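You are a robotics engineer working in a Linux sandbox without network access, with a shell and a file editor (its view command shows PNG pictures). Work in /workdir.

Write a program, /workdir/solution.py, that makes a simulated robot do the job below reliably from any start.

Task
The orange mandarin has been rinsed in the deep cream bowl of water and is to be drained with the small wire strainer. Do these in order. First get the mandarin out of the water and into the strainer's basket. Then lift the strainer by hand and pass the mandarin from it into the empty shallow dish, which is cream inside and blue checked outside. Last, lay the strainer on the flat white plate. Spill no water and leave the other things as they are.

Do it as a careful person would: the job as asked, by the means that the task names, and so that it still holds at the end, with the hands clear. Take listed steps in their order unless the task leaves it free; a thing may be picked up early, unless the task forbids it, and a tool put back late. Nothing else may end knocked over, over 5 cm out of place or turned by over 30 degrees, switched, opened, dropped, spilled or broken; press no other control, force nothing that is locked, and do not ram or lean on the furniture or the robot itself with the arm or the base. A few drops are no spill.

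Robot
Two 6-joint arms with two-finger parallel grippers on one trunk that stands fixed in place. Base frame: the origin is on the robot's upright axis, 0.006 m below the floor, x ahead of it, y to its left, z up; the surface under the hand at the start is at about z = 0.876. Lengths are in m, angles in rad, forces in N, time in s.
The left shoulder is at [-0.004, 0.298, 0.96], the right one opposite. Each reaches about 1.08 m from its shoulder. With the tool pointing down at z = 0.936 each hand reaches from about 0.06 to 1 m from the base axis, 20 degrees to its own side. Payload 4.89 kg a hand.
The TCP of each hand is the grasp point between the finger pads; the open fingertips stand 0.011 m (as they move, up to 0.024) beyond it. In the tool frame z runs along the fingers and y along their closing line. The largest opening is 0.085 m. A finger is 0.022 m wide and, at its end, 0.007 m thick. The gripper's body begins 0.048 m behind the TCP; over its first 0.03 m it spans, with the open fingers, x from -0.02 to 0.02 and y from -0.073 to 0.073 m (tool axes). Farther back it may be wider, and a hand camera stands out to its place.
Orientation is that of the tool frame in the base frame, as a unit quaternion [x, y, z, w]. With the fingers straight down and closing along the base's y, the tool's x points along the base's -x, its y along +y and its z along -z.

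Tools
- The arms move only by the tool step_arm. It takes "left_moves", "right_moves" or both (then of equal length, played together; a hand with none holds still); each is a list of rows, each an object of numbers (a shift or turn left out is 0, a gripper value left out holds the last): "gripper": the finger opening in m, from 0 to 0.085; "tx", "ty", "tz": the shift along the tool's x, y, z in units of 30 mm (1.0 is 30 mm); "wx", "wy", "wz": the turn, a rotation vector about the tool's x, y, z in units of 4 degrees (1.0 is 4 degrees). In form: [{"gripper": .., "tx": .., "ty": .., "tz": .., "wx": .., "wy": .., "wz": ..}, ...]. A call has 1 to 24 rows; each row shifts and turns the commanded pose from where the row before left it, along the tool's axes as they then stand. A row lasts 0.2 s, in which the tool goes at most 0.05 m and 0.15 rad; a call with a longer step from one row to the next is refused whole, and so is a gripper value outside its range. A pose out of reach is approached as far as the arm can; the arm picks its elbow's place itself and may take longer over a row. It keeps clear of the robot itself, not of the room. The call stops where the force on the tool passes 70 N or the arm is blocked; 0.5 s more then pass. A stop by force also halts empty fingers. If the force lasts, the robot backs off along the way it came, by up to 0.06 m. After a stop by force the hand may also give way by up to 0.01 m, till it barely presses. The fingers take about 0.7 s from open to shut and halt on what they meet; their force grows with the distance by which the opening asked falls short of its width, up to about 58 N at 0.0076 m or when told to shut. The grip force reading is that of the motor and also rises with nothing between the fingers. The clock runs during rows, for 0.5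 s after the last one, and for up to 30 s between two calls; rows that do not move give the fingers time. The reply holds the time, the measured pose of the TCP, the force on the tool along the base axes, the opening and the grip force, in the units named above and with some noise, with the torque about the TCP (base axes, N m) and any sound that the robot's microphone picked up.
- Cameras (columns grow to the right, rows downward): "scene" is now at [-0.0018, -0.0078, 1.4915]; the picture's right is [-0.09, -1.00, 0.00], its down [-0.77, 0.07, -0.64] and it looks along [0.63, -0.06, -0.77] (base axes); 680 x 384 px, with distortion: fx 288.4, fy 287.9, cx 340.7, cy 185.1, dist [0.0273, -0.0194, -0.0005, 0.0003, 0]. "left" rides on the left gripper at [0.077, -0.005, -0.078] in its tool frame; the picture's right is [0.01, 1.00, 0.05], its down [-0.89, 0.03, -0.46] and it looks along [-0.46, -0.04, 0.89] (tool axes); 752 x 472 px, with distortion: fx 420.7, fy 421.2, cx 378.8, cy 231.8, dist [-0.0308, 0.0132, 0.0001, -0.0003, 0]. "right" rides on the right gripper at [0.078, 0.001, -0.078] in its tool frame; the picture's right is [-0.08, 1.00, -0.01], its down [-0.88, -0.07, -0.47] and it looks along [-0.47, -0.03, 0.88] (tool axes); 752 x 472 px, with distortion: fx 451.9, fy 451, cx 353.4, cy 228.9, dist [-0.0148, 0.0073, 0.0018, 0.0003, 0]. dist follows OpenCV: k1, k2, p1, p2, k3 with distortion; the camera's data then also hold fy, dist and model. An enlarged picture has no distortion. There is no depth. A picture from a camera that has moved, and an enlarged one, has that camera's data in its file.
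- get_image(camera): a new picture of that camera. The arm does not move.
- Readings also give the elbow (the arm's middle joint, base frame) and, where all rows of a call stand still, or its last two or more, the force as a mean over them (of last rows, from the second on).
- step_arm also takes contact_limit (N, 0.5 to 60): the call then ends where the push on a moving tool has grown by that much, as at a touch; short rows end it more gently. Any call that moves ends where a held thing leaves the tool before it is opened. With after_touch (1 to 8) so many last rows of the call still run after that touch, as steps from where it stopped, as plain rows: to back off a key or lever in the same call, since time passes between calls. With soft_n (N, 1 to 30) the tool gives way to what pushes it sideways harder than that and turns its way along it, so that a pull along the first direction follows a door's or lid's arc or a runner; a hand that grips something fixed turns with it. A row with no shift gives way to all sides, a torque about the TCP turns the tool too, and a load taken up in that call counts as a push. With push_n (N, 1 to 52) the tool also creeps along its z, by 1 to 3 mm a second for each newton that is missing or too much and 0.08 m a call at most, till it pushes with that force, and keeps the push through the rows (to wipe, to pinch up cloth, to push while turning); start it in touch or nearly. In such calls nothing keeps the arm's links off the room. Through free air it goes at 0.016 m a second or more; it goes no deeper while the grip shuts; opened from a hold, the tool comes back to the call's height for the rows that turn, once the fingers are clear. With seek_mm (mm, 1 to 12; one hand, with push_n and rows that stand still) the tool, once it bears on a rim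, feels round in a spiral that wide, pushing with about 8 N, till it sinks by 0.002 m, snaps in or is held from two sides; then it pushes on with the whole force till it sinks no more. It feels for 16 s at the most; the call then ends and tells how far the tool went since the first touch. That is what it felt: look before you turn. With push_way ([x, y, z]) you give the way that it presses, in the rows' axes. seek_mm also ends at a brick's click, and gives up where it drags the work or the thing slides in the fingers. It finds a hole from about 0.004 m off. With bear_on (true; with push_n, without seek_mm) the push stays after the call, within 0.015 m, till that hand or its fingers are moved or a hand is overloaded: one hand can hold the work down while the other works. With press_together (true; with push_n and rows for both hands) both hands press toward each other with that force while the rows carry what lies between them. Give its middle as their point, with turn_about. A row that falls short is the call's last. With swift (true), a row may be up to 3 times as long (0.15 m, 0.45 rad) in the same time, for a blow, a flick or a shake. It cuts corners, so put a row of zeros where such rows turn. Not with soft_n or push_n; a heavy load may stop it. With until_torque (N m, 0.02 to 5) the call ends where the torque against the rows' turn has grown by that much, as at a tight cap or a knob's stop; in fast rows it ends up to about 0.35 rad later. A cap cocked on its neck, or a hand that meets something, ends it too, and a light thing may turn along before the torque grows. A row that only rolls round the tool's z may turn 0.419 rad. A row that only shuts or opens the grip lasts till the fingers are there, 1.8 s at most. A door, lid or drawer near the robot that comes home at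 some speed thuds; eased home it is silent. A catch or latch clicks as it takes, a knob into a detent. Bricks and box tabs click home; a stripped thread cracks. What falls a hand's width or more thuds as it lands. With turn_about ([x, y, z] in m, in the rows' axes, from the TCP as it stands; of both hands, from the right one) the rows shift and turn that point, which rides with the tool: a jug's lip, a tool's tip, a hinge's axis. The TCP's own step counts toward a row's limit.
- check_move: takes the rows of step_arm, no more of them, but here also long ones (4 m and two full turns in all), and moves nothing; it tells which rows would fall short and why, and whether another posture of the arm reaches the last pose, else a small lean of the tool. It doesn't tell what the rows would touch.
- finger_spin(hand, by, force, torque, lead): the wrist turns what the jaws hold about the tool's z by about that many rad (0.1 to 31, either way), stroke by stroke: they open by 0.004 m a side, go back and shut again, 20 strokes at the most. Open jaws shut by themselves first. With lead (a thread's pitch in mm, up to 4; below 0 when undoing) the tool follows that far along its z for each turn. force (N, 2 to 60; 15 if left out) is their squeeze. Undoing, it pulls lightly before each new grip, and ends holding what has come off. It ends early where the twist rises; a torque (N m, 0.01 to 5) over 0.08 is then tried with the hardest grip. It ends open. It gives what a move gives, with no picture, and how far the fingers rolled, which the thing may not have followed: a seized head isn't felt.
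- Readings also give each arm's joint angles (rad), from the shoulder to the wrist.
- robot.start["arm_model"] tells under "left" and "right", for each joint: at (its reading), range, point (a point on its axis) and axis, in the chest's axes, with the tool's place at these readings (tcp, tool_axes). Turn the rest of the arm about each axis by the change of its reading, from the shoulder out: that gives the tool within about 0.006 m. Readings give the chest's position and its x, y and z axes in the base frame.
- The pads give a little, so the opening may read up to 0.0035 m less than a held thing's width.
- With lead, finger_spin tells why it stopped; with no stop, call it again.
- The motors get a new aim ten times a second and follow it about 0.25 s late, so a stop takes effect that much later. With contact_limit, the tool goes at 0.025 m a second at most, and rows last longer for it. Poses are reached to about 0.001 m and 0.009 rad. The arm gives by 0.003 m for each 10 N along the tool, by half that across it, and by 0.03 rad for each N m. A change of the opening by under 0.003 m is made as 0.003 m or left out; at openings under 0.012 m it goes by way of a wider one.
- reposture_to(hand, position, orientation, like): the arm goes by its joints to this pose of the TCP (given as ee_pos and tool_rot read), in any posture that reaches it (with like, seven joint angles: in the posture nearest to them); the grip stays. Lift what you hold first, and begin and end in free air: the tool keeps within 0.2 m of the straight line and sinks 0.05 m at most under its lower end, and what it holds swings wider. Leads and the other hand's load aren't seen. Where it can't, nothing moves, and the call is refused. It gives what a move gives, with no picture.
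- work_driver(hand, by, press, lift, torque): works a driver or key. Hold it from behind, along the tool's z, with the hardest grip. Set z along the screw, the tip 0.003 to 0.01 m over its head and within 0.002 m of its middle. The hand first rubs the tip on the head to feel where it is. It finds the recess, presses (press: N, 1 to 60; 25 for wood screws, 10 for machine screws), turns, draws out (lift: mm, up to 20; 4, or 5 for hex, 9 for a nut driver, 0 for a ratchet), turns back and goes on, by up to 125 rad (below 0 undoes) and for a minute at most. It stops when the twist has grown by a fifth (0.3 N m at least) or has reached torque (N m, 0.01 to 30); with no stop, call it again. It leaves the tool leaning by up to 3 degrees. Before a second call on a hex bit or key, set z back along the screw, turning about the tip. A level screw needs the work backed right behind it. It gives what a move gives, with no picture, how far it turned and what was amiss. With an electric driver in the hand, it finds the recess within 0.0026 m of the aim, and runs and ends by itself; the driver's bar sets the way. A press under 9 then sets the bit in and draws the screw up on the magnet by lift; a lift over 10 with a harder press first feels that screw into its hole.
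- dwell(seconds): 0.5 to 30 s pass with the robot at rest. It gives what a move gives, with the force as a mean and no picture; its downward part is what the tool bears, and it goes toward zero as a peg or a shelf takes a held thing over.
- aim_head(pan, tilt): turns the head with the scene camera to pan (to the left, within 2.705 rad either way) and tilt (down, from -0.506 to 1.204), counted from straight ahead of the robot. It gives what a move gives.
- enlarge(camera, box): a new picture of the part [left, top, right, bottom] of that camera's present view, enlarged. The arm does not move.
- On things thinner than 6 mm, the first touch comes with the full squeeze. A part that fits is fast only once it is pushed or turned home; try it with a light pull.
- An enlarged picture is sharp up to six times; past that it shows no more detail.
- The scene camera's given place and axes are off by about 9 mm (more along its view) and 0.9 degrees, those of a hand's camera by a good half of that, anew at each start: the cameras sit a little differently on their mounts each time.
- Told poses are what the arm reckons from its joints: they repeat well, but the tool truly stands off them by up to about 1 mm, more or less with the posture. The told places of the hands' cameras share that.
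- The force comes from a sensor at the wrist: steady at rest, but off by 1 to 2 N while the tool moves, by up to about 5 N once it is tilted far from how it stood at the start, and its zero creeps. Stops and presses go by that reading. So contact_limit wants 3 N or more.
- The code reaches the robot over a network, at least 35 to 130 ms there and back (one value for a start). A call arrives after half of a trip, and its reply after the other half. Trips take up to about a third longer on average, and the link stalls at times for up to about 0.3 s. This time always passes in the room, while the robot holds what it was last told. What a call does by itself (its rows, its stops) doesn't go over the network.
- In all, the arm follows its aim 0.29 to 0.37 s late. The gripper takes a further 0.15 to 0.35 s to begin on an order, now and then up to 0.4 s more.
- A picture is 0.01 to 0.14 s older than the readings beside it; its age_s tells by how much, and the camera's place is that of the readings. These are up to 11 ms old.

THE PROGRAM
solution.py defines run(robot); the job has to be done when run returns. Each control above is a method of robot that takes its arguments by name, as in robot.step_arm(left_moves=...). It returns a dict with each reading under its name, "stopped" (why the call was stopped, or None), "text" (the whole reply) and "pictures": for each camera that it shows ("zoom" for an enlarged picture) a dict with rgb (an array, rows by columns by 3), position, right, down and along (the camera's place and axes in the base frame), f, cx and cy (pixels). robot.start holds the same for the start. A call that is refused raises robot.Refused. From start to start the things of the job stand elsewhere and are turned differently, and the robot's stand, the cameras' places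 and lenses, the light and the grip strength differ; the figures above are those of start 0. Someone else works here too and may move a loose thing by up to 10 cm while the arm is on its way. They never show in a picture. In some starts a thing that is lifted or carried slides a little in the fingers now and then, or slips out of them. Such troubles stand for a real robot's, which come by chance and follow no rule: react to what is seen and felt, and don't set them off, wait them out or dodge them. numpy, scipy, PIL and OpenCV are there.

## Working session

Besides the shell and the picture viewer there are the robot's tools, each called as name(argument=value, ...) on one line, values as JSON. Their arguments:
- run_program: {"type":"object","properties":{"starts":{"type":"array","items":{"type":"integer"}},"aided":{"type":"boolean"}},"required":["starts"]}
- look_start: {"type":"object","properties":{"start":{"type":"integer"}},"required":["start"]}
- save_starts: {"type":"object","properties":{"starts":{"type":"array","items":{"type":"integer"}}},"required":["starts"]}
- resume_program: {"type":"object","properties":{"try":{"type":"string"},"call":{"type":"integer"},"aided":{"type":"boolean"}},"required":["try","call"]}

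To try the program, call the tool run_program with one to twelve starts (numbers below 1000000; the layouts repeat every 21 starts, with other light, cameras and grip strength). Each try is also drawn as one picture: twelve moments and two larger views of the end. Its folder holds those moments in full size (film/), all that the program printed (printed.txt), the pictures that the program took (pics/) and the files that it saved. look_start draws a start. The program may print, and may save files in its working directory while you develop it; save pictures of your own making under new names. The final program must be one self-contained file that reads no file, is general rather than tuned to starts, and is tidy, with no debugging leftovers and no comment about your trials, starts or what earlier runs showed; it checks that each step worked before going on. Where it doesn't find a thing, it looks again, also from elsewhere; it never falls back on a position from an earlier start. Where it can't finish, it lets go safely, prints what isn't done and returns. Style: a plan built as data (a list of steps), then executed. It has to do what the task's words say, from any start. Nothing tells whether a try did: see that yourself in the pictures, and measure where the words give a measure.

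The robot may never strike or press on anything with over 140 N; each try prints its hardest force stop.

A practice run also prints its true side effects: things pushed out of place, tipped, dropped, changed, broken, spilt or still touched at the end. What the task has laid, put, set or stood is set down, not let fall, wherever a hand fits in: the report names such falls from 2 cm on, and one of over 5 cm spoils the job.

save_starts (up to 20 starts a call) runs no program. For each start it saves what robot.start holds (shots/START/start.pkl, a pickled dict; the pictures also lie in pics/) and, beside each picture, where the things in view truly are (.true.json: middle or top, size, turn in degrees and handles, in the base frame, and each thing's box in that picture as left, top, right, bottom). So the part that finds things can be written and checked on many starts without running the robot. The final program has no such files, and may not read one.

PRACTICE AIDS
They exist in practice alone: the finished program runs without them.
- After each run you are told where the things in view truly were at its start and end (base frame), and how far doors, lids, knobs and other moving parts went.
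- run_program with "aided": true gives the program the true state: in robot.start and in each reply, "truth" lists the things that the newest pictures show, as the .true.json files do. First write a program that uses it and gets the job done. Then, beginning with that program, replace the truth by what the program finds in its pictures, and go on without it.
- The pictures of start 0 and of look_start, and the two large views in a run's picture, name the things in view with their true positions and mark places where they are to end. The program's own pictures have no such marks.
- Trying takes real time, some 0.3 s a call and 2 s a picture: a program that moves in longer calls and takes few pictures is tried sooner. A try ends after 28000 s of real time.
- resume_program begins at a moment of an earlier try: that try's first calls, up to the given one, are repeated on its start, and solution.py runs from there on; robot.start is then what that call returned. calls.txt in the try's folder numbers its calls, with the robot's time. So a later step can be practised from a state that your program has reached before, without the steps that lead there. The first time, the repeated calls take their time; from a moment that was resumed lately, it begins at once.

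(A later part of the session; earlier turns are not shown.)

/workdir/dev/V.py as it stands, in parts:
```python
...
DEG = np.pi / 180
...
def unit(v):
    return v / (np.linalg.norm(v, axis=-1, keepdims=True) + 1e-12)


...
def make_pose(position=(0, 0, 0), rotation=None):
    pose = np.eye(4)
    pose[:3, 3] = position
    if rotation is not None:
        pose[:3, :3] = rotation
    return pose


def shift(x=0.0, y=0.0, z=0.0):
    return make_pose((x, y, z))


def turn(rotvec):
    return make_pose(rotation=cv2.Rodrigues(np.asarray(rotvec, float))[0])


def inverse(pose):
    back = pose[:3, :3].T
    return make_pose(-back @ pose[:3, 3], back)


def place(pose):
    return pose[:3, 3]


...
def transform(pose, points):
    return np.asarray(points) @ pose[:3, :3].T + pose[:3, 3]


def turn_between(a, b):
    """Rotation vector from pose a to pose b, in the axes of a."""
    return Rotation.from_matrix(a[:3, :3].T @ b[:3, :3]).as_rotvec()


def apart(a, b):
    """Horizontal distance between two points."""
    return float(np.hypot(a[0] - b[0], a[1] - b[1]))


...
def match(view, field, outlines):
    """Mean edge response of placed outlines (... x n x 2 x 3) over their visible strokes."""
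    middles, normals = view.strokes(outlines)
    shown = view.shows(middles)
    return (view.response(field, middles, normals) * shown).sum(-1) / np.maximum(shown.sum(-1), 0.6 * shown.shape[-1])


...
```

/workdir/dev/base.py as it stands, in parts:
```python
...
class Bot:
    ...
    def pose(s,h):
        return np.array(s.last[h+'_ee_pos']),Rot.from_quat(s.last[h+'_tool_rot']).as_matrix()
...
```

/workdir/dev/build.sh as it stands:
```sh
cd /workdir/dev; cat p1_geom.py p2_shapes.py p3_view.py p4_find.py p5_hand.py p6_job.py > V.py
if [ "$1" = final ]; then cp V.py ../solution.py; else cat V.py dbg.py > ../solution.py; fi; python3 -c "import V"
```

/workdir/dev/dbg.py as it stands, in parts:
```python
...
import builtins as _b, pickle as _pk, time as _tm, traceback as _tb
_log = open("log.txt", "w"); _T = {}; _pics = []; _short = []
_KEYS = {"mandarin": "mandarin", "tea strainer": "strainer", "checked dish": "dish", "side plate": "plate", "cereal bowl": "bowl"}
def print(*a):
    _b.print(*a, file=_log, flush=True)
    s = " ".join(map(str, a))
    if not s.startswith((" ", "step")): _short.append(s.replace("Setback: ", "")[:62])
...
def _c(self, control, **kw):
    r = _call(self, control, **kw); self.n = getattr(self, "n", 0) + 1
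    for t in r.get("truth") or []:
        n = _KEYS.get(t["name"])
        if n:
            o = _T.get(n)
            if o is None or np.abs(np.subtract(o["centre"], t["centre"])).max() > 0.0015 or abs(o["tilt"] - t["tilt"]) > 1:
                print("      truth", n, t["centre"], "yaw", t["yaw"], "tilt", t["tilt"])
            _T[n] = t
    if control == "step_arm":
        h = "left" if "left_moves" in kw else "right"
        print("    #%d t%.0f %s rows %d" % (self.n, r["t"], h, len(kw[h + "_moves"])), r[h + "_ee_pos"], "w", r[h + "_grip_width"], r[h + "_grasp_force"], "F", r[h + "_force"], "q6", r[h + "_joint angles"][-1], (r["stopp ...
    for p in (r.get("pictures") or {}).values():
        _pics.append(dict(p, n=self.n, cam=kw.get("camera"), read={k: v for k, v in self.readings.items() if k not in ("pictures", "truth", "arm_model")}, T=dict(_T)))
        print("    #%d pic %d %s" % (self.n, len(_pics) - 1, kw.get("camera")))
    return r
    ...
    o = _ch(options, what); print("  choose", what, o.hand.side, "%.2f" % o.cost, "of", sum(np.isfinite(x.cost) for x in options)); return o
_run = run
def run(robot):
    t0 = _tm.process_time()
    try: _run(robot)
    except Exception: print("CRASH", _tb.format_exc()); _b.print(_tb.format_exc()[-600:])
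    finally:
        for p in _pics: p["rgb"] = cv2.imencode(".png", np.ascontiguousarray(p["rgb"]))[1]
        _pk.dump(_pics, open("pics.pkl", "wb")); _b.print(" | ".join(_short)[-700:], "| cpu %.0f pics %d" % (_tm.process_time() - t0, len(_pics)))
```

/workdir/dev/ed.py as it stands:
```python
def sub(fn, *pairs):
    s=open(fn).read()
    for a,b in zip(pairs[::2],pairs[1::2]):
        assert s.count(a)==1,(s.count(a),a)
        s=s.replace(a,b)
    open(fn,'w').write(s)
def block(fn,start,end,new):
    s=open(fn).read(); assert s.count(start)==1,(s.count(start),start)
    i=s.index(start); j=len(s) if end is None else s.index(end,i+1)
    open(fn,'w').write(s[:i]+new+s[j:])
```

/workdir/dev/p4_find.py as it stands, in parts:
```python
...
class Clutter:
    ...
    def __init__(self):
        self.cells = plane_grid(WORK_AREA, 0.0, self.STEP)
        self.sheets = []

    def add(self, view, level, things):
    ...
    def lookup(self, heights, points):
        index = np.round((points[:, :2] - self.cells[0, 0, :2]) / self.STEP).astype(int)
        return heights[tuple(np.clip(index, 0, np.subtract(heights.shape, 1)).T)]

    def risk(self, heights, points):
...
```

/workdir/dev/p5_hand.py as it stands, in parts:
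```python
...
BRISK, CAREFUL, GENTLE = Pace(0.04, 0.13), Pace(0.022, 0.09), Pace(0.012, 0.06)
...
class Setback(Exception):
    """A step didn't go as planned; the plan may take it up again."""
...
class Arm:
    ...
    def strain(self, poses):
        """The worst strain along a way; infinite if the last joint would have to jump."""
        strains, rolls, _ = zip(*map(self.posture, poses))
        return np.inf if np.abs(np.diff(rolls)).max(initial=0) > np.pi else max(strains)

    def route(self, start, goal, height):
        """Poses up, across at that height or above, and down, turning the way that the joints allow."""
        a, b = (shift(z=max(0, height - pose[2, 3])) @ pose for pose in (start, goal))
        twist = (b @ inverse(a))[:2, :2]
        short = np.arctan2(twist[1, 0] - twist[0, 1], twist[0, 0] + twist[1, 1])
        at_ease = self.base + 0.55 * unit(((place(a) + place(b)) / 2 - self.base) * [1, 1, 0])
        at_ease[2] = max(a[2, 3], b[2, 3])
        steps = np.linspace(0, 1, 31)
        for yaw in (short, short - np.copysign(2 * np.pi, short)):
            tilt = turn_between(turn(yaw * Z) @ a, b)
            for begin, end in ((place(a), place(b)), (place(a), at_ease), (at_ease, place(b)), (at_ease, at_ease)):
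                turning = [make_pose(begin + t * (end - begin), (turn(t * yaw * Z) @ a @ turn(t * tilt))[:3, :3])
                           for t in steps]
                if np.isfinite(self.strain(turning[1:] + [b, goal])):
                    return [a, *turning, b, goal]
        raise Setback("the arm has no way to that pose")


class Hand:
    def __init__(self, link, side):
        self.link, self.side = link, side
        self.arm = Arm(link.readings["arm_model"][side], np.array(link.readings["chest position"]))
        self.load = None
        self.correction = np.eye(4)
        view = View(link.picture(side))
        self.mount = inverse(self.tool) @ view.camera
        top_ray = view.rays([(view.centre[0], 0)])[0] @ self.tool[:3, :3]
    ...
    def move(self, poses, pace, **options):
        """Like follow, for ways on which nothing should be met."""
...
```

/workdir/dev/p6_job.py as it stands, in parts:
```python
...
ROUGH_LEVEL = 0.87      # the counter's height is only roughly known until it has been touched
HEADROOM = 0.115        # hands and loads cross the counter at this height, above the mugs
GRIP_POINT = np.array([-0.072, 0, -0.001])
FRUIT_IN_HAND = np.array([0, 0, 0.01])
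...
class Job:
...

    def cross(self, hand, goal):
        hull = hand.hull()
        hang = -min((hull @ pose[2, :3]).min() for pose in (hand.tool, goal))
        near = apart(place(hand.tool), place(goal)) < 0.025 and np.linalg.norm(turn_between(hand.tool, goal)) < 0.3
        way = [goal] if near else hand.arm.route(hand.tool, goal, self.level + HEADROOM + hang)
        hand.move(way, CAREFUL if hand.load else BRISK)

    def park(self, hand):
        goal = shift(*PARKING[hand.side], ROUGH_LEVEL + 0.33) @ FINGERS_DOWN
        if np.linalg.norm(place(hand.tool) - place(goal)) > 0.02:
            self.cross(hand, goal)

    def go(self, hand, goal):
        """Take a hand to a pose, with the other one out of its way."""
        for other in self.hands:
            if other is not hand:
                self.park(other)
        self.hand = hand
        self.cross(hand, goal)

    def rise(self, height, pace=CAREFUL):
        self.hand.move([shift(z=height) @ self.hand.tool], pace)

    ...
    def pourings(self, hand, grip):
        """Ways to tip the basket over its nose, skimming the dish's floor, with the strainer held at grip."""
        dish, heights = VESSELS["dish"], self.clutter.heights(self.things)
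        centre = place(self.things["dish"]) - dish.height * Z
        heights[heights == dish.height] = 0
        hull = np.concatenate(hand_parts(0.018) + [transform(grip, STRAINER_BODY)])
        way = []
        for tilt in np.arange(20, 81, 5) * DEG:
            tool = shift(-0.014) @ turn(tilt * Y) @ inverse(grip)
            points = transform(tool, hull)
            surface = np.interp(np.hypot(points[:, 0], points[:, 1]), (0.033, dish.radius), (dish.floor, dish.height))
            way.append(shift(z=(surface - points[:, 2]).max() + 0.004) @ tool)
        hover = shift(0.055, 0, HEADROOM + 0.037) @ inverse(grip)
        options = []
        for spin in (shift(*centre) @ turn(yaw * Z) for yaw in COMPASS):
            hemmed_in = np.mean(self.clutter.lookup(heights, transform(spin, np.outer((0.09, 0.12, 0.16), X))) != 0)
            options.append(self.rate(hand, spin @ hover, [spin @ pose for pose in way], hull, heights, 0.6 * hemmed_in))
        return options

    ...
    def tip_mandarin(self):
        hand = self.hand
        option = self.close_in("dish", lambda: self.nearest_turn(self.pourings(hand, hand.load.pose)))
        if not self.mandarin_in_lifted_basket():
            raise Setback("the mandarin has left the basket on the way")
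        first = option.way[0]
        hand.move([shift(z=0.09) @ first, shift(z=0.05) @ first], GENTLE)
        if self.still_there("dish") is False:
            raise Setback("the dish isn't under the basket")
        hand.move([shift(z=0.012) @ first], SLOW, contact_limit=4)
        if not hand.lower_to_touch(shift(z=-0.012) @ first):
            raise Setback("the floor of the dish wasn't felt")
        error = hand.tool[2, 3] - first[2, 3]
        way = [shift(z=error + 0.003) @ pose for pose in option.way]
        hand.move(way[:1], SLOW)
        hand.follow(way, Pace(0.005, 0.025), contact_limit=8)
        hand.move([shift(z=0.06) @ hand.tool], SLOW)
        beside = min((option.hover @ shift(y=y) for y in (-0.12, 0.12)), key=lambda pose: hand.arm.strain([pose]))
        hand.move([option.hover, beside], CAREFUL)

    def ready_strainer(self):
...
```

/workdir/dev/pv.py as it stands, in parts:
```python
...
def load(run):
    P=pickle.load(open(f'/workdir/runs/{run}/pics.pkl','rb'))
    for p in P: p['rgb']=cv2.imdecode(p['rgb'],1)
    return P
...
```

```bash
cd /workdir; awk '/step: tip the mandarin/{f=1} f{print; n++} n>42{exit}' runs/030_start1014/log.txt | cut -c1-170
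```

```text
step: tip the mandarin into the dish
  choose the dish right 0.31 of 20
      truth mandarin [0.362, -0.153, 1.033] yaw -64.0 tilt 23
      truth strainer [0.394, -0.122, 1.017] yaw -135.0 tilt 9
    #61 t100 right rows 18 [0.4181, -0.0989, 1.0261] w 0.0181 41.9 F [1.1, -0.2, -0.6] q6 -0.271 
    #62 pic 26 right
  grip strainer [69.8 0.2 43.4] [24.5 -0.2 3.4] err [-0.4 -1.1 -2.9] [(0.79, 1.0), (0.79, 1.0), (0.57, 1.0), (0.52, 1.0), (0.67, 1.0), (0.54, 1.0)]
  spot dish True [395.6 -113.4 892.2] err [-0.4 -1.4 15.2] [(0.92, 1.0)]
    #63 pic 27 right
  grip strainer [69.8 0.2 43.4] [24.5 -0.2 3.4] err [-0.4 -1.1 -2.9] [(0.78, 1.0), (0.78, 1.0), (0.53, 1.0), (0.53, 1.0), (0.67, 1.0), (0.57, 1.0)]
      truth mandarin [0.404, -0.105, 0.974] yaw -63.0 tilt 6
      truth strainer [0.438, -0.071, 0.975] yaw -135.0 tilt 31
    #64 t104 right rows 13 [0.4576, -0.0524, 0.9958] w 0.0181 41.6 F [0.3, 0.5, -1.0] q6 -0.325 
    #65 pic 28 right
  grip strainer [69.8 0.2 43.4] [24.5 -0.2 3.4] err [0.2 -0.3 -4.1] [(0.82, 1.0), (0.63, 1.0), (0.61, 1.0), (0.54, 1.0), (0.7, 1.0), (0.52, 1.0)]
  spot dish True [393.9 -113.8 892.2] err [-2.1 -1.8 15.2] [(0.67, 1.01), (0.58, 0.99), (0.21, 1.0)]
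      truth mandarin [0.404, -0.105, 0.936] yaw -63.0 tilt 6
      truth strainer [0.438, -0.071, 0.937] yaw -135.0 tilt 30
    #66 t107 right rows 8 [0.4571, -0.0519, 0.9581] w 0.0181 41.5 F [0.0, 0.0, -0.8] q6 -0.326 
      truth mandarin [0.404, -0.105, 0.914] yaw -63.0 tilt 6
      truth strainer [0.438, -0.071, 0.915] yaw -135.0 tilt 30
    #67 t112 right rows 20 [0.4579, -0.0525, 0.936] w 0.0181 41.8 F [0.3, 0.0, -0.6] q6 -0.328 stopped in row 20 (right hand): the force on the tool changed by as much as
      truth mandarin [0.403, -0.105, 0.916] yaw -63.0 tilt 7
      truth strainer [0.437, -0.071, 0.918] yaw -135.0 tilt 31
    #68 t113 right rows 1 [0.4569, -0.0523, 0.9388] w 0.0181 41.9 F [0.4, 0.0, -1.7] q6 -0.332 
      truth mandarin [0.399, -0.111, 0.915] yaw -56.0 tilt 34
      truth strainer [0.427, -0.083, 0.942] yaw -133.0 tilt 64
    #69 t118 right rows 24 [0.4346, -0.0754, 0.9742] w 0.0181 41.9 F [-1.2, -0.4, -1.2] q6 -0.421 
      truth mandarin [0.379, -0.131, 0.897] yaw -71.0 tilt 41
      truth strainer [0.412, -0.098, 0.959] yaw -6.0 tilt 90
      truth dish [0.394, -0.115, 0.877] yaw -92.0 tilt 0
    #70 t123 right rows 19 [0.4094, -0.1016, 0.9928] w 0.0181 41.4 F [-1.1, -1.0, 2.9] q6 -0.435 
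      truth mandarin [0.377, -0.14, 0.898] yaw -69.0 tilt 52
      truth strainer [0.412, -0.099, 1.018] yaw -16.0 tilt 90
    #71 t126 right rows 12 [0.4092, -0.1021, 1.0516] w 0.0181 42.1 F [-1.7, -1.0, -0.5] q6 -0.436 
      truth strainer [0.306, -0.034, 1.022] yaw -135.0 tilt 11
    #72 t132 right rows 24 [0.329, -0.0106, 1.0323] w 0.0181 42.3 F [1.2, 0.6, 0.2] q6 -0.106 
    #73 pic 29 right
  grip strainer [69.8 0.2 43.4] [24.5 -0.2 3.4] err [-1.3 -0.3 -3.9] [(0.98, 1.0)]
    #74 pic 30 right
  grip strainer [69.8 0.2 43.4] [24.5 -0.2 3.4] err [-1.3 -0.3 -3.9] [(0.98, 1.0)]
  spot dish True [393.8 -114.7 892.2] err [-0.2 0.3 15.2] [(0.95, 0.99)]
  spot mandarin True [380.8 -143.7 889.2] err [3.8 -3.7 -8.8] in dish [(0.95, 0.99)]
```

```bash
cd /workdir; awk '/step: take the strainer/{f=1} f{print; n++} n>34{exit}' runs/030_start1008/log.txt | cut -c1-170;  awk '/step: take the strainer/{f=1} f{print; n++} n>62{exit}' runs/030_start1009/log.txt | cut -c1-150 | grep -v " pic "; cat > dev/off.py <<'E'
import glob,re,sys,numpy as np
for f in sorted(glob.glob('/workdir/runs/%s/log.txt'%sys.argv[1])):
    T={};step='';yaw=None;d0=None
    for l in open(f):
        if l.startswith('step'): step=l.split()[1]
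        m=re.match(r'\s+truth (\w+) \[(.*?)\] yaw (\S+) tilt (\S+)',l)
        if m:
            T[m[1]]=(np.array(eval(m[2])),float(m[3]),float(m[4]))
            if m[1]=='dish' and d0 is None: d0=T['dish'][0]
            if step=='tip' and m[1]=='strainer' and 22<float(m[4])<45: yaw=np.radians(float(m[3]))
    if yaw is None: continue
    u=np.array([np.cos(yaw),np.sin(yaw)]);v=np.array([-u[1],u[0]])
    o=(T['mandarin'][0]-T['dish'][0])*1e3; dd=(T['dish'][0]-d0)*1e3
    print(f.split('/')[-2],'along %.0f across %.0f z %.0f tilt %.0f | dish along %.0f across %.0f'%(o[:2]@u,o[:2]@v,o[2],T['mandarin'][2],dd[:2]@u,dd[:2]@v))
E
python3 dev/off.py '0[23][09]_*'
```

```text
step: take the strainer in a hand that reaches the plate
    #77 pic 32 right
  grip strainer [68.4 -0.3 36.5] [18.1 0.4 -0.8] err [0.5 0.7 0.1] [(0.95, 1.0)]
    #78 pic 33 scene
  choose a bare stretch of the counter right 2.59 of 61
      truth strainer [0.559, 0.408, 1.038] yaw 93.0 tilt 5
    #79 t138 right rows 24 [0.5594, 0.3772, 1.0474] w 0.0179 21.2 F [-0.2, -0.1, -0.4] q6 2.382 
      truth strainer [0.563, 0.418, 1.009] yaw 90.0 tilt 4
    #80 t140 right rows 3 [0.5616, 0.388, 1.0186] w 0.0179 21.0 F [-0.2, -0.1, 0.1] q6 2.438 
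    #81 pic 34 right
  grip strainer [68.4 -0.3 36.5] [18.1 0.4 -0.8] err [-1.2 2.0 0.1] [(0.91, 1.0)]
      truth strainer [0.561, 0.418, 0.99] yaw 90.0 tilt 4
    #82 t141 right rows 4 [0.56, 0.3879, 0.9987] w 0.0179 21.3 F [-0.4, -0.1, -0.1] q6 2.442 
      truth strainer [0.561, 0.418, 0.92] yaw 91.0 tilt 5
    #83 t145 right rows 14 [0.5602, 0.3873, 0.9294] w 0.0179 21.0 F [-0.2, 0.0, 0.1] q6 2.429 
      truth strainer [0.561, 0.418, 0.901] yaw 91.0 tilt 4
    #84 t150 right rows 24 [0.56, 0.3874, 0.9098] w 0.0179 20.8 F [-0.4, -0.2, 0.9] q6 2.429 stopped in row 20 (right hand): the force on the tool changed by as much as w
      truth strainer [0.558, 0.417, 0.9] yaw 91.0 tilt 3
    #85 t152 right rows 5 [0.5594, 0.3873, 0.9098] w 0.0369 0.0 F [-0.4, -0.1, -0.3] q6 2.433 
    #86 t153 right rows 1 [0.5594, 0.3873, 0.9098] w 0.0395 0.0 F [-0.1, 0.3, -0.1] q6 2.433 
    #87 t156 right rows 7 [0.5598, 0.3715, 0.9356] w 0.0395 0.0 F [-0.3, -0.2, 0.1] q6 2.419 
    #88 t158 right rows 5 [0.5597, 0.3715, 0.9857] w 0.0395 0.0 F [-0.3, 0.1, -0.1] q6 2.419 
  choose the viewpoint left 0.18 of 33
    #89 t163 right rows 24 [0.3871, -0.4713, 1.1736] w 0.0395 0.0 F [0.1, -0.7, 0.0] q6 -0.312 
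    #90 t165 right rows 5 [0.3577, -0.6197, 1.2013] w 0.0395 0.1 F [0.3, -0.5, -0.5] q6 -0.97 
    #91 t167 left rows 8 [0.5486, 0.4086, 1.1143] w 0.0182 0.0 F [-0.1, 0.9, -0.5] q6 -0.255 
    #92 pic 35 left
  spot strainer True [558.5 417.5 900.9] err [0.5 0.5 0.9] ypr [91.2 -14.0 -1.5] [(0.87, 1.0), (0.4, 1.0)]
    #93 t169 left rows 1 [0.5485, 0.4088, 1.1144] w 0.0403 0.0 F [-0.1, 0.9, -0.2] q6 -0.255 
  choose the strainer left 0.07 of 25
      truth strainer [0.632, 0.433, 0.9] yaw 89.0 tilt 3
    #94 t173 left rows 16 [0.5596, 0.3682, 0.9667] w 0.0403 0.0 F [-0.9, 0.5, 1.1] q6 -1.545 
    #95 pic 36 left
  spot strainer False  [(0.0, 1.0), (0.0, 1.0), (0.31, 1.0), (0.0, 1.0), (0.02, 1.0), (0.31, 1.0)]
    #96 t176 left rows 7 [0.5594, 0.3681, 1.0664] w 0.0403 0.1 F [-0.7, 0.6, 0.0] q6 -1.545 
step: take the strainer in a hand that reaches the plate
  grip strainer [67.9 1.4 38.7] [22.6 -0.4 -2.9] err [-1.4 0.2 1.6] [(0.93, 1.0)]
  choose a bare stretch of the counter right 0.24 of 182
      truth strainer [0.441, -0.182, 0.996] yaw -119.0 tilt 6
    #83 t148 right rows 19 [0.4562, -0.153, 1.0038] w 0.0181 86.5 F [2.5, -0.8, 1.1] q6 -0.452 
  grip strainer [67.9 1.4 38.7] [22.6 -0.4 -2.9] err [-1.4 1.2 2.3] [(0.98, 1.0)]
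      truth strainer [0.441, -0.18, 0.978] yaw -119.0 tilt 6
    #85 t150 right rows 4 [0.4565, -0.1514, 0.9856] w 0.0181 86.8 F [2.5, -1.1, 0.7] q6 -0.452 
      truth strainer [0.441, -0.18, 0.907] yaw -119.0 tilt 6
    #86 t153 right rows 15 [0.4567, -0.1515, 0.9149] w 0.0181 86.4 F [2.6, -0.5, 0.7] q6 -0.454 
      truth strainer [0.442, -0.18, 0.895] yaw -119.0 tilt 6
    #87 t156 right rows 24 [0.4578, -0.1517, 0.9023] w 0.0181 87.3 F [2.9, -0.6, 1.2] q6 -0.457 stopped in row 13 (right hand): the force on the tool 
      truth strainer [0.445, -0.181, 0.89] yaw -118.0 tilt 3
    #88 t159 right rows 5 [0.4578, -0.1517, 0.9024] w 0.0375 0.1 F [2.8, -0.5, 0.7] q6 -0.457 
    #89 t160 right rows 1 [0.4578, -0.1517, 0.9024] w 0.0408 0.4 F [3.0, -0.7, 0.8] q6 -0.457 
    #90 t162 right rows 7 [0.4645, -0.136, 0.9262] w 0.0405 0.1 F [2.6, -0.5, 1.1] q6 -0.442 
    #91 t164 right rows 5 [0.4645, -0.1362, 0.9766] w 0.0405 0.1 F [2.5, -0.4, 1.3] q6 -0.442 
  choose the viewpoint left 0.75 of 35
    #92 t168 right rows 17 [0.3604, -0.6196, 1.2008] w 0.0405 0.1 F [0.4, 0.0, 0.0] q6 -0.967 
    #93 t173 left rows 20 [0.4372, -0.1987, 1.1188] w 0.0764 0.1 F [0.2, 0.9, 0.8] q6 0.874 
  spot strainer True [443.6 -179.0 893.6] err [-1.4 2.0 3.6] ypr [-119.2 -15.9 0.2] [(0.88, 0.99), (0.86, 0.99)]
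    #95 t174 left rows 1 [0.4373, -0.1984, 1.1187] w 0.0405 0.1 F [0.1, 0.9, 1.2] q6 0.874 
  choose the strainer left 0.09 of 25
      truth strainer [0.422, -0.241, 0.89] yaw -118.0 tilt 3
    #96 t178 left rows 12 [0.4685, -0.1338, 0.9576] w 0.0405 0.1 F [-1.1, -0.1, 0.9] q6 1.674 
      truth strainer [0.42, -0.244, 0.89] yaw -117.0 tilt 3
  spot strainer False  [(0.23, 1.0), (0.17, 1.0), (0.15, 1.0), (0.07, 1.0), (0.07, 1.0), (0.16, 1.0)]
      truth strainer [0.411, -0.27, 0.89] yaw -117.0 tilt 3
    #98 t180 left rows 7 [0.4687, -0.1337, 1.058] w 0.0405 0.0 F [-0.6, -0.2, 0.0] q6 1.674 
  spot strainer False  [(0.03, 1.0), (0.05, 1.0), (0.59, 1.0), (0.16, 1.01), (0.05, 1.0), (0.55, 1.0)]
  spot strainer True [410.0 -260.3 886.8] err [-1.0 9.7 -3.2] ypr [-117.2 -17.0 -2.8] [(0.92, 1.0), (0.03, 1.0), (0.12, 1.0), (np.float32(0.44), 1.0)]
  choose the strainer left 0.12 of 25
    #105 t186 left rows 7 [0.4347, -0.2133, 0.9489] w 0.0405 0.1 F [-1.1, -0.8, 0.3] q6 1.848 
  spot strainer True [412.2 -267.2 887.4] err [1.2 2.8 -2.6] ypr [-116.1 -14.3 0.1] [(0.94, 1.0), (0.96, 0.99)]
  choose the strainer left 0.12 of 25
    #107 t188 left rows 4 [0.4341, -0.2226, 0.9524] w 0.0405 0.0 F [-0.7, -0.7, 0.4] q6 1.88 
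  spot strainer True [411.9 -267.6 887.1] err [0.9 2.4 -2.9] ypr [-116.2 -14.7 -0.2] [(0.97, 1.0), (0.97, 1.0)]
    #109 t192 left rows 13 [0.4248, -0.2418, 0.8954] w 0.0405 0.1 F [-0.6, -0.5, 1.1] q6 1.909 
  spot strainer True [412.0 -267.7 886.1] err [1.0 2.3 -3.9] ypr [-116.1 -14.9 -2.5] [(0.95, 1.0), (0.95, 1.0)]
    #111 t194 left rows 6 [0.4248, -0.2417, 0.8951] w 0.0181 20.7 F [-0.5, -0.5, 0.8] q6 1.909 
    #112 t196 left rows 1 [0.4248, -0.2417, 0.8951] w 0.0181 75.4 F [-0.7, -0.4, 1.0] q6 1.909 
      truth strainer [0.411, -0.269, 0.915] yaw -117.0 tilt 3
    #113 t197 left rows 6 [0.4247, -0.2417, 0.9202] w 0.0181 75.4 F [-1.2, -0.5, -0.3] q6 1.909 
  grip strainer [71.6 0.0 19.8] [5.6 0.0 -0.0] err [0.8 1.3 -3.8] [(0.92, 1.0)]
step: lay the strainer on the plate
  choose the plate left 0.11 of 23
      truth strainer [0.61, 0.074, 1.013] yaw -93.0 tilt 4
    #115 t203 left rows 24 [0.611, 0.105, 1.0204] w 0.0181 75.1 F [-1.0, -0.2, -0.3] q6 1.737 
029_start1001 along 24 across 3 z 13 tilt 172 | dish along 19 across 2
029_start1002 along 18 across 5 z 12 tilt 177 | dish along 11 across 3
029_start1003 along 26 across -5 z 15 tilt 13 | dish along 6 across 0
029_start1004 along 22 across 1 z 12 tilt 177 | dish along 15 across -1
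029_start1005 along 21 across 6 z 12 tilt 177 | dish along 12 across -1
029_start1006 along 25 across 1 z 13 tilt 171 | dish along 11 across -1
029_start1007 along 21 across -8 z 12 tilt 177 | dish along 13 across 1
029_start12 along 22 across -7 z 12 tilt 177 | dish along 13 across 0
029_start16 along 21 across 5 z 12 tilt 177 | dish along 14 across -1
029_start20 along 24 across -0 z 12 tilt 175 | dish along 12 across -2
030_start1008 along 21 across -2 z 12 tilt 177 | dish along 6 across -1
030_start1009 along 25 across -3 z 13 tilt 172 | dish along 8 across -0
030_start1010 along 29 across 5 z 14 tilt 158 | dish along 3 across 0
030_start1011 along 23 across -3 z 13 tilt 177 | dish along 11 across -2
030_start1012 along 28 across -10 z 14 tilt 160 | dish along 7 across -0
030_start1013 along 19 across -11 z 12 tilt 177 | dish along 12 across -2
030_start1014 along 30 across 6 z 21 tilt 52 | dish along 4 across 1
030_start1015 along 24 across 2 z 12 tilt 175 | dish along 12 across -1
030_start1016 along 19 across -1 z 12 tilt 177 | dish along 4 across -2
030_start1017 along 21 across -4 z 12 tilt 177 | dish along 12 across 2
030_start1019 along 24 across -0 z 13 tilt 174 | dish along 4 across 0
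```

```bash
cd /workdir; ls shots | tr '\n' ' '; ls shots/3 shots/3/pics; python3 - <<'E'
import json,glob
for f in sorted(glob.glob('/workdir/shots/[345]/pics/*scene*.true.json')):
    d=json.load(open(f)); d=d if isinstance(d,list) else d.get('things',d)
    print([(t['name'],t.get('size')) for t in d])
E
cat dev/mont.py
```

```text
0 1 10 11 12 13 14 15 16 17 18 19 2 20 3 4 5 6 7 8 9 shots/3:
pics
start.pkl

shots/3/pics:
000_left.json
000_left.png
000_left.true.json
000_right.json
000_right.png
000_right.true.json
000_scene.json
000_scene.png
000_scene.true.json
[('mandarin', [0.062, 0.062, 0.046]), ('tea strainer', [0.184, 0.065, 0.047]), ('checked dish', [0.132, 0.129, 0.031]), ('side plate', [0.19, 0.187, 0.02]), ('cereal bowl', [0.15, 0.148, 0.068]), ('sponge', None), ('milk pan', [0.286, 0.144, 0.098]), ('tea bag', None), ('tea bag', None), ('enamel mug', [0.118, 0.086, 0.08]), ('enamel mug', [0.118, 0.086, 0.08]), ('linen drawer', None)]
[('mandarin', [0.062, 0.062, 0.046]), ('tea strainer', [0.184, 0.065, 0.047]), ('checked dish', [0.132, 0.129, 0.031]), ('side plate', [0.19, 0.187, 0.02]), ('cereal bowl', [0.15, 0.148, 0.068]), ('tea bag', None), ('tea bag', None), ('enamel mug', [0.118, 0.086, 0.08]), ('sponge', None), ('enamel mug', [0.118, 0.086, 0.08]), ('milk pan', [0.274, 0.138, 0.094]), ('linen drawer', None)]
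[('mandarin', [0.062, 0.062, 0.046]), ('tea strainer', [0.184, 0.065, 0.047]), ('checked dish', [0.132, 0.129, 0.031]), ('side plate', [0.19, 0.187, 0.02]), ('cereal bowl', [0.15, 0.148, 0.068]), ('tea bag', None), ('tea bag', None), ('enamel mug', [0.118, 0.086, 0.08]), ('enamel mug', [0.118, 0.086, 0.08]), ('sugar bowl lid', [0.073, 0.073, 0.033]), ('lid', [0.088, 0.088, 0.019]), ('sponge', None), ('sugar bowl', [0.083, 0.083, 0.06]), ('salt shaker', [0.044, 0.044, 0.093]), ('still water bottle', [0.064, 0.064, 0.213])]
import sys, numpy as np, cv2
def mont(ims,out,cols=2,w=752,h=472,labels=None):
    T=[]
    for k,im in enumerate(ims):
        if isinstance(im,str):
            lab=im.split('/')[-1]; im=cv2.imread(im)
        else: im=np.ascontiguousarray(im[...,::-1]); lab=''
        if labels: lab=labels[k]
        s=min(w/im.shape[1],h/im.shape[0]); im=cv2.resize(im,None,fx=s,fy=s,interpolation=cv2.INTER_AREA if s<1 else cv2.INTER_CUBIC)
        t=np.zeros((h,w,3),np.uint8); t[:min(h,im.shape[0]),:min(w,im.shape[1])]=im[:h,:w]
        cv2.putText(t,lab,(4,16),0,0.5,(0,255,255),1); T.append(t)
    while len(T)%cols: T.append(T[0]*0)
    cv2.imwrite(out,np.vstack([np.hstack(T[i:i+cols]) for i in range(0,len(T),cols)]))
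if __name__=='__main__':
    cols=int(sys.argv[2]); w=int(sys.argv[3])
    mont(sys.argv[4:],sys.argv[1],cols,w,int(w*472/752))
```

```bash
cd /workdir/dev; mkdir -p bak30; cp p*.py dbg.py bak30/; cat > /tmp/e.py <<'E'
import sys; sys.path.insert(0,'/workdir/dev')
from ed import *
block('p5_hand.py','    def route(self, start, goal, height):','class Hand:','''    def routes(self, start, goal):
        """Ways between two poses: straight, bowed, or turning where the arm is at ease; either way round."""
        a, b = place(start), place(goal)
        twist = (goal @ inverse(start))[:2, :2]
        short = np.arctan2(twist[1, 0] - twist[0, 1], twist[0, 0] + twist[1, 1])
        at_ease = self.base + 0.55 * unit(((a + b) / 2 - self.base) * [1, 1, 0])
        at_ease[2] = max(a[2], b[2])
        steps = np.linspace(0, 1, 31)
        bulge = np.outer(np.sin(np.pi * steps), np.cross(Z, b - a))
        tracks = [(np.linspace(a, b, 31) + bow * bulge, steps) for bow in (0, 0.15, -0.15, 0.3, -0.3, 0.5, -0.5)]
        for begin, end in ((a, at_ease), (at_ease, b), (at_ease, at_ease)):
            points = np.concatenate([np.linspace(a, begin, 15), np.linspace(begin, end, 31), np.linspace(end, b, 15)])
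            tracks.append((points, np.pad(steps, 15, "edge")))
        for yaw, (points, shares) in itertools.product((short, short - np.copysign(2 * np.pi, short)), tracks):
            tilt = turn_between(turn(yaw * Z) @ start, goal)
            yield [make_pose(point, (turn(t * yaw * Z) @ start @ turn(t * tilt))[:3, :3]) for point, t in zip(points, shares)]


''')
block('p6_job.py','    def cross(self, hand, goal):','    def park(self, hand):','''    def cross(self, hand, goal):
        """Go over the counter to a pose; a load stays low and over bare counter, where a fall does least harm."""
        def exposure(way):
            body = np.array([transform(pose @ hand.load.pose, hand.load.body) for pose in way])
            under = self.clutter.lookup(heights, body[1:])
            return np.sum(np.linalg.norm(np.diff(body, axis=0), axis=2) * (0.5 + (under > 0) + 4 * (under < 0)))

        if apart(place(hand.tool), place(goal)) < 0.025 and np.linalg.norm(turn_between(hand.tool, goal)) < 0.3:
            return hand.move([goal], CAREFUL)
        heights, hull, ways = self.clutter.heights(self.things), hand.hull(), hand.arm.routes(hand.tool, goal)
        floors = np.clip(ndimage.maximum_filter(heights, 11) + 0.02, LOW_HEADROOM if hand.load else HEADROOM, HEADROOM)
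        for way in sorted(ways, key=exposure) if hand.load else ways:
            points = np.array([transform(pose, hull) for pose in way])
            lacking = (self.level + self.clutter.lookup(floors, points) - points[..., 2]).max(1).clip(0)
            needed = np.array(way)[:, 2, 3] + ndimage.maximum_filter(lacking, 3)
            arch = np.minimum(np.maximum.accumulate(needed), np.maximum.accumulate(needed[::-1])[::-1])
            raised = [shift(z=z - pose[2, 3]) @ pose for pose, z in zip(way, arch)] + [goal]
            if np.isfinite(hand.arm.strain(raised[2:])):
                return hand.move(raised, CAREFUL if hand.load else BRISK)
        raise Setback("the arm has no way to that pose")

''')
sub('p6_job.py','''HEADROOM = 0.115        # hands and loads cross the counter at this height, above the mugs
''','''HEADROOM = 0.115        # at this height over the counter a hand passes above the mugs,
LOW_HEADROOM = 0.05     # and at this one above the dish and the plate
''',
'''            tool = shift(-0.014) @ turn(tilt * Y) @ inverse(grip)
''','''            tool = shift(np.interp(tilt, (20 * DEG, 55 * DEG), (-0.012, -0.028))) @ turn(tilt * Y) @ inverse(grip)
''',
'''        hover = shift(0.055, 0, HEADROOM + 0.037) @ inverse(grip)
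''','''        hover = shift(0.045, 0, LOW_HEADROOM + 0.045) @ inverse(grip)
''',
'''        hand.move([shift(z=0.09) @ first, shift(z=0.05) @ first], GENTLE)
''','''        hand.move([shift(z=0.05) @ first], GENTLE)
''',
'''        beside = min((option.hover @ shift(y=y) for y in (-0.12, 0.12)), key=lambda pose: hand.arm.strain([pose]))
        hand.move([option.hover, beside], CAREFUL)
''','''        above = shift(z=0.035) @ option.hover
        beside = min((above @ shift(y=y) for y in (-0.12, 0.12)), key=lambda pose: hand.arm.strain([pose]))
        hand.move([above, beside], CAREFUL)
''')
sub('p4_find.py','''        index = np.round((points[:, :2] - self.cells[0, 0, :2]) / self.STEP).astype(int)
        return heights[tuple(np.clip(index, 0, np.subtract(heights.shape, 1)).T)]
''','''        index = np.round((points[..., :2] - self.cells[0, 0, :2]) / self.STEP).astype(int)
        index = np.clip(index, 0, np.subtract(heights.shape, 1))
        return heights[index[..., 0], index[..., 1]]
''','''        self.sheets = []
''','''        self.sheets = [np.zeros(self.cells.shape[:2], bool)]
''')
sub('dbg.py','''        n = _KEYS.get(t["name"])
''','''        n = _KEYS.get(t["name"])
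        if not n and t.get("size") and t.get("centre"): _O[(t["name"], round(t["centre"][0] * 20), round(t["centre"][1] * 20))] = t
''','_T = {};','_T = {}; _O = {}; _maps = [];',
'''_run = run
''','''_cross = Job.cross
def _cr(self, hand, goal):
    if not hand.load: return _cross(self, hand, goal)
    mv = hand.move
    def m(way, pace, **k):
        P = np.array([transform(p, hand.hull()) for p in way]); low = P[..., 2].min(1) - self.level; gaps = []
        for t in list(_O.values()) + [_T[n] for n in ("bowl", "dish", "plate") if n in _T]:
            c, s = t["centre"], t["size"]
            if max(s[:2]) < 0.3: gaps.append((round(1e3 * np.hypot((np.hypot(P[..., 0] - c[0], P[..., 1] - c[1]) - max(s[:2]) / 2).clip(0), (P[..., 2] - c[2] - s[2] / 2).clip(0)).min()), t["name"]))
        print("  carry", hand.load.name, "low", " ".join("%.0f" % (v * 100) for v in low[::3]), sorted(gaps)[:3])
        _maps.append(dict(h=self.clutter.heights(self.things), P=P, O=list(_O.values()), low=low))
        return mv(way, pace, **k)
    hand.move = m
    try: return _cross(self, hand, goal)
    finally: del hand.move
Job.cross = _cr
_run = run
''','''        _pk.dump(_pics,''','''        _pk.dump(_maps, open("maps.pkl", "wb"))
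        _pk.dump(_pics,''')
E
python3 /tmp/e.py && bash build.sh
```

```text
(no output)
```

run_program(starts=[1003,1005,1013,1014,1018,1020], aided=true)

```text
start 1003: the program ran to its end; ended at 277 s after 152 calls; force stops 0; side effects: none; picture: runs/031_start1003/film.png
truly, at the start (base frame, m): mandarin middle [0.494, 0.267, 0.895], turned -77.0 degrees; tea strainer middle [0.566, -0.207, 0.887], turned 128.0 degrees; checked dish middle [0.565, 0.003, 0.879], turned 162.0 degrees; side plate middle [0.808, 0.325, 0.874], turned -88.0 degrees; cereal bowl middle [0.494, 0.267, 0.898], turned -77.0 degrees; tea bag middle [0.681, 0.24, 0.867]; sponge middle [0.748, -0.359, 0.88]; enamel mug middle [0.738, 0.095, 0.904], turned -147.0 degrees; tea bag middle [0.678, 0.305, 0.867]; enamel mug middle [0.711, -0.04, 0.904], turned -85.0 degrees
truly, at the end (base frame, m): mandarin middle [0.554, -0.001, 0.891], turned -76.0 degrees; tea strainer middle [0.808, 0.331, 0.897], turned -75.0 degrees; checked dish middle [0.565, 0.004, 0.879], turned 163.0 degrees; side plate middle [0.808, 0.325, 0.874], turned -88.0 degrees; cereal bowl middle [0.494, 0.267, 0.898], turned -77.0 degrees
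truly, parts that move: utensil drawer slides from 0 (shut) to 360 (open) mm: 0 at the start, 0 to 0 on the way, 0 at the end; dial turns from 0 (shut) to 355 (open) degrees: 0 at the start, 0 to 0 on the way, 0 at the end; linen drawer slides from 0 (shut) to 360 (open) mm: 0 at the start, 0 to 0 on the way, 0 at the end; water pump switch turns from 0 (shut) to 48 (open) degrees: 48 at the start, 48 to 48 on the way, 48 at the end; main switch turns from 0 (shut) to 48 (open) degrees: 48 at the start, 48 to 48 on the way, 48 at the end; washing-up liquid pump slides from 0 (shut) to 13 (open) mm: -0 at the start, -0 to -0 on the way, -0 at the end; spray bottle trigger turns from 0 (shut) to 20 (open) degrees: -0 at the start, -0 to -0 on the way, -0 at the end
stopped in row 18 (right hand): the held thing left the tool;  | the strainer is no longer in the hand | Done. | cpu 16 pics 56

start 1005: the program ran to its end; ended at 218 s after 117 calls; force stops 0; side effects: none; picture: runs/031_start1005/film.png
truly, at the start (base frame, m): mandarin middle [0.466, 0.254, 0.903], turned -93.0 degrees; tea strainer middle [0.501, -0.156, 0.895], turned 96.0 degrees; checked dish middle [0.521, 0.063, 0.887], turned -77.0 degrees; side plate middle [0.784, 0.353, 0.882], turned -100.0 degrees; cereal bowl middle [0.466, 0.254, 0.906], turned -93.0 degrees; tea bag middle [0.651, 0.235, 0.875]; enamel mug middle [0.665, 0.125, 0.912], turned -166.0 degrees; tea bag middle [0.647, 0.3, 0.875]; enamel mug middle [0.72, -0.024, 0.912], turned -124.0 degrees; sponge middle [0.73, -0.426, 0.888]; linen drawer middle [0.56, -0.214, 0.742], slid to 0.0 (shut 0.0, open 0.36)
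truly, at the end (base frame, m): mandarin middle [0.522, 0.05, 0.899], turned -97.0 degrees; tea strainer middle [0.784, 0.358, 0.906], turned -75.0 degrees; checked dish middle [0.521, 0.06, 0.887], turned -77.0 degrees; side plate middle [0.784, 0.353, 0.882], turned -100.0 degrees; cereal bowl middle [0.466, 0.254, 0.906], turned -93.0 degrees; dial middle [0.649, 0.692, 0.92], turned to 0.0 degrees (shut 0.0, open 355.0)
truly, parts that move: linen drawer slides from 0 (shut) to 360 (open) mm: 0 at the start, 0 to 0 on the way, 0 at the end; dial turns from 0 (shut) to 355 (open) degrees: 0 at the start, 0 to 0 on the way, 0 at the end; utensil drawer slides from 0 (shut) to 360 (open) mm: 0 at the start, 0 to 0 on the way, 0 at the end; washing-up liquid pump slides from 0 (shut) to 13 (open) mm: -0 at the start, -0 to -0 on the way, -0 at the end
Done. | cpu 12 pics 43

start 1013: the program ran to its end; ended at 246 s after 160 calls; force stops 0; side effects: none; picture: runs/031_start1013/film.png
truly, at the start (base frame, m): mandarin middle [0.457, 0.228, 0.906], turned -90.0 degrees; tea strainer middle [0.455, -0.231, 0.898], turned 153.0 degrees; checked dish middle [0.43, 0.038, 0.89], turned -72.0 degrees; side plate middle [0.786, 0.272, 0.885], turned -80.0 degrees; cereal bowl middle [0.457, 0.229, 0.909], turned -90.0 degrees; enamel mug middle [0.651, -0.013, 0.915], turned -170.0 degrees; enamel mug middle [0.668, 0.147, 0.915], turned 153.0 degrees; sponge middle [0.72, -0.442, 0.891]; tea bag middle [0.647, 0.22, 0.878]; linen drawer middle [0.552, -0.229, 0.745], slid to 0.0 (shut 0.0, open 0.36); tea bag middle [0.644, 0.285, 0.878]; milk pan middle [0.831, -0.348, 0.924], turned 102.0 degrees
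truly, at the end (base frame, m): mandarin middle [0.415, 0.03, 0.902], turned -24.0 degrees; tea strainer middle [0.776, 0.272, 0.909], turned 17.0 degrees; checked dish middle [0.428, 0.039, 0.89], turned -74.0 degrees; side plate middle [0.786, 0.272, 0.885], turned -80.0 degrees; cereal bowl middle [0.457, 0.229, 0.909], turned -90.0 degrees; dial middle [0.618, 0.664, 0.923], turned to 0.0 degrees (shut 0.0, open 355.0); kitchen timer middle [0.618, 0.664, 0.892], turned -102.0 degrees; draining board middle [0.669, -0.657, 0.88], turned -84.0 degrees
truly, parts that move: linen drawer slides from 0 (shut) to 360 (open) mm: 0 at the start, 0 to 0 on the way, 0 at the end; dial turns from 0 (shut) to 355 (open) degrees: 0 at the start, 0 to 0 on the way, 0 at the end; utensil drawer slides from 0 (shut) to 360 (open) mm: 0 at the start, 0 to 0 on the way, 0 at the end; washing-up liquid pump slides from 0 (shut) to 13 (open) mm: -0 at the start, -0 to -0 on the way, -0 at the end
the right camera doesn't show the fingers clearly | the right camera doesn't show the fingers clearly | the right camera doesn't show the fingers clearly | the right camera doesn't show the fingers clearly | the right camera doesn't show the fingers clearly | the right camera doesn't show the fingers clearly | Done. | cpu 20 pics 60

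start 1014: the program ran to its end; ended at 172 s after 93 calls; force stops 0; side effects: none; picture: runs/031_start1014/film.png
truly, at the start (base frame, m): mandarin middle [0.489, 0.149, 0.892], turned -94.0 degrees; tea strainer middle [0.431, -0.289, 0.885], turned 174.0 degrees; checked dish middle [0.396, -0.112, 0.877], turned -91.0 degrees; side plate middle [0.818, 0.19, 0.871], turned -69.0 degrees; sponge middle [0.597, -0.511, 0.88]; milk pan middle [0.691, -0.408, 0.91], turned 90.0 degrees; cereal bowl middle [0.489, 0.149, 0.895], turned -94.0 degrees; kettle lid middle [0.825, -0.268, 0.974], turned 131.0 degrees; main switch middle [0.854, -0.416, 0.931], turned to 48.0 degrees (shut 0.0, open 48.0); enamel mug middle [0.681, -0.127, 0.901], turned -172.0 degrees; water pump switch middle [0.849, -0.461, 0.931], turned to 48.0 degrees (shut 0.0, open 48.0); stove kettle middle [0.834, -0.278, 0.953], turned 131.0 degrees; fridge switch middle [0.844, -0.506, 0.931], turned to 48.0 degrees (shut 0.0, open 48.0); enamel mug middle [0.637, -0.017, 0.901], turned 172.0 degrees; bench light switch middle [0.839, -0.552, 0.931], turned to 48.0 degrees (shut 0.0, open 48.0); linen drawer middle [0.458, -0.298, 0.732], slid to 0.0 (shut 0.0, open 0.36)
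truly, at the end (base frame, m): mandarin middle [0.369, -0.133, 0.896], turned -26.0 degrees; tea strainer middle [0.814, 0.183, 0.895], turned 60.0 degrees; checked dish middle [0.397, -0.111, 0.877], turned -91.0 degrees; side plate middle [0.818, 0.191, 0.871], turned -69.0 degrees; draining board middle [0.487, -0.741, 0.867], turned -96.0 degrees; sponge middle [0.597, -0.511, 0.88]
truly, parts that move: main switch turns from 0 (shut) to 48 (open) degrees: 48 at the start, 48 to 48 on the way, 48 at the end; water pump switch turns from 0 (shut) to 48 (open) degrees: 48 at the start, 48 to 48 on the way, 48 at the end; fridge switch turns from 0 (shut) to 48 (open) degrees: 48 at the start, 48 to 48 on the way, 48 at the end; bench light switch turns from 0 (shut) to 48 (open) degrees: 48 at the start, 48 to 48 on the way, 48 at the end; linen drawer slides from 0 (shut) to 360 (open) mm: 0 at the start, 0 to 0 on the way, 0 at the end; aisle light switch turns from 0 (shut) to 48 (open) degrees: -0 at the start, -0 to -0 on the way, -0 at the end; utensil drawer slides from 0 (shut) to 360 (open) mm: 0 at the start, 0 to 0 on the way, 0 at the end; dial turns from 0 (shut) to 355 (open) degrees: 0 at the start, 0 to 0 on the way, 0 at the end
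Done. | cpu 11 pics 36

start 1018: the program ran to its end; ended at 170 s after 93 calls; force stops 0; side effects: none; picture: runs/031_start1018/film.png
truly, at the start (base frame, m): mandarin middle [0.508, 0.229, 0.91], turned -98.0 degrees; tea strainer middle [0.579, -0.146, 0.902], turned 75.0 degrees; checked dish middle [0.439, 0.044, 0.894], turned 40.0 degrees; side plate middle [0.845, 0.327, 0.888], turned 79.0 degrees; cereal bowl middle [0.508, 0.229, 0.912], turned -98.0 degrees; milk pan middle [0.806, -0.284, 0.925], turned 68.0 degrees; enamel mug middle [0.754, -0.024, 0.918], turned -130.0 degrees; sponge middle [0.72, -0.425, 0.896]; tea bag middle [0.683, 0.238, 0.882]; linen drawer middle [0.565, -0.204, 0.749], slid to 0.0 (shut 0.0, open 0.36); tea bag middle [0.684, 0.303, 0.882]; enamel mug middle [0.764, 0.156, 0.918], turned -158.0 degrees
truly, at the end (base frame, m): mandarin middle [0.427, 0.064, 0.906], turned 97.0 degrees; tea strainer middle [0.84, 0.336, 0.912], turned -61.0 degrees; checked dish middle [0.44, 0.043, 0.894], turned 40.0 degrees; side plate middle [0.845, 0.326, 0.888], turned 79.0 degrees; cereal bowl middle [0.508, 0.229, 0.912], turned -98.0 degrees; draining board middle [0.66, -0.638, 0.884], turned -87.0 degrees
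truly, parts that move: linen drawer slides from 0 (shut) to 360 (open) mm: 0 at the start, 0 to 0 on the way, 0 at the end; utensil drawer slides from 0 (shut) to 360 (open) mm: 0 at the start, 0 to 0 on the way, 0 at the end; dial turns from 0 (shut) to 355 (open) degrees: 0 at the start, 0 to 0 on the way, 0 at the end; main switch turns from 0 (shut) to 48 (open) degrees: 48 at the start, 48 to 48 on the way, 48 at the end; water pump switch turns from 0 (shut) to 48 (open) degrees: 48 at the start, 48 to 48 on the way, 48 at the end; washing-up liquid pump slides from 0 (shut) to 13 (open) mm: -0 at the start, -0 to -0 on the way, -0 at the end; spray bottle trigger turns from 0 (shut) to 20 (open) degrees: -0 at the start, -0 to -0 on the way, -0 at the end
Done. | cpu 12 pics 37

start 1020: the program ran to its end; ended at 220 s after 114 calls; force stops 0; side effects: none; picture: runs/031_start1020/film.png
truly, at the start (base frame, m): mandarin middle [0.509, 0.208, 0.901], turned -71.0 degrees; tea strainer middle [0.511, -0.236, 0.894], turned 136.0 degrees; checked dish middle [0.549, -0.004, 0.885], turned 22.0 degrees; side plate middle [0.732, 0.47, 0.88], turned 75.0 degrees; cereal bowl middle [0.509, 0.208, 0.904], turned -71.0 degrees; enamel mug middle [0.668, 0.099, 0.91], turned -149.0 degrees; tea bag middle [0.669, 0.212, 0.873]; enamel mug middle [0.728, -0.075, 0.91], turned -153.0 degrees; tea bag middle [0.668, 0.277, 0.873]; milk pan middle [0.795, -0.301, 0.919], turned 119.0 degrees; linen drawer middle [0.565, -0.234, 0.741], slid to 0.0 (shut 0.0, open 0.36); sponge middle [0.73, -0.451, 0.886]; sugar bowl lid middle [0.891, 0.143, 0.947], turned -103.0 degrees; kettle lid middle [0.92, -0.096, 0.983], turned 141.0 degrees
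truly, at the end (base frame, m): mandarin middle [0.531, 0.015, 0.899], turned -93.0 degrees; tea strainer middle [0.734, 0.465, 0.904], turned 104.0 degrees; checked dish middle [0.551, -0.004, 0.885], turned 22.0 degrees; side plate middle [0.732, 0.47, 0.88], turned 75.0 degrees; cereal bowl middle [0.509, 0.208, 0.904], turned -71.0 degrees; dial middle [0.67, 0.64, 0.918], turned to 0.0 degrees (shut 0.0, open 355.0)
truly, parts that move: linen drawer slides from 0 (shut) to 360 (open) mm: 0 at the start, 0 to 0 on the way, 0 at the end; dial turns from 0 (shut) to 355 (open) degrees: 0 at the start, 0 to 0 on the way, 0 at the end; utensil drawer slides from 0 (shut) to 360 (open) mm: 0 at the start, 0 to 0 on the way, 0 at the end; washing-up liquid pump slides from 0 (shut) to 13 (open) mm: -0 at the start, -0 to -0 on the way, -0 at the end; spray bottle trigger turns from 0 (shut) to 20 (open) degrees: -0 at the start, -0 to -0 on the way, -0 at the end
Done. | cpu 12 pics 42
```

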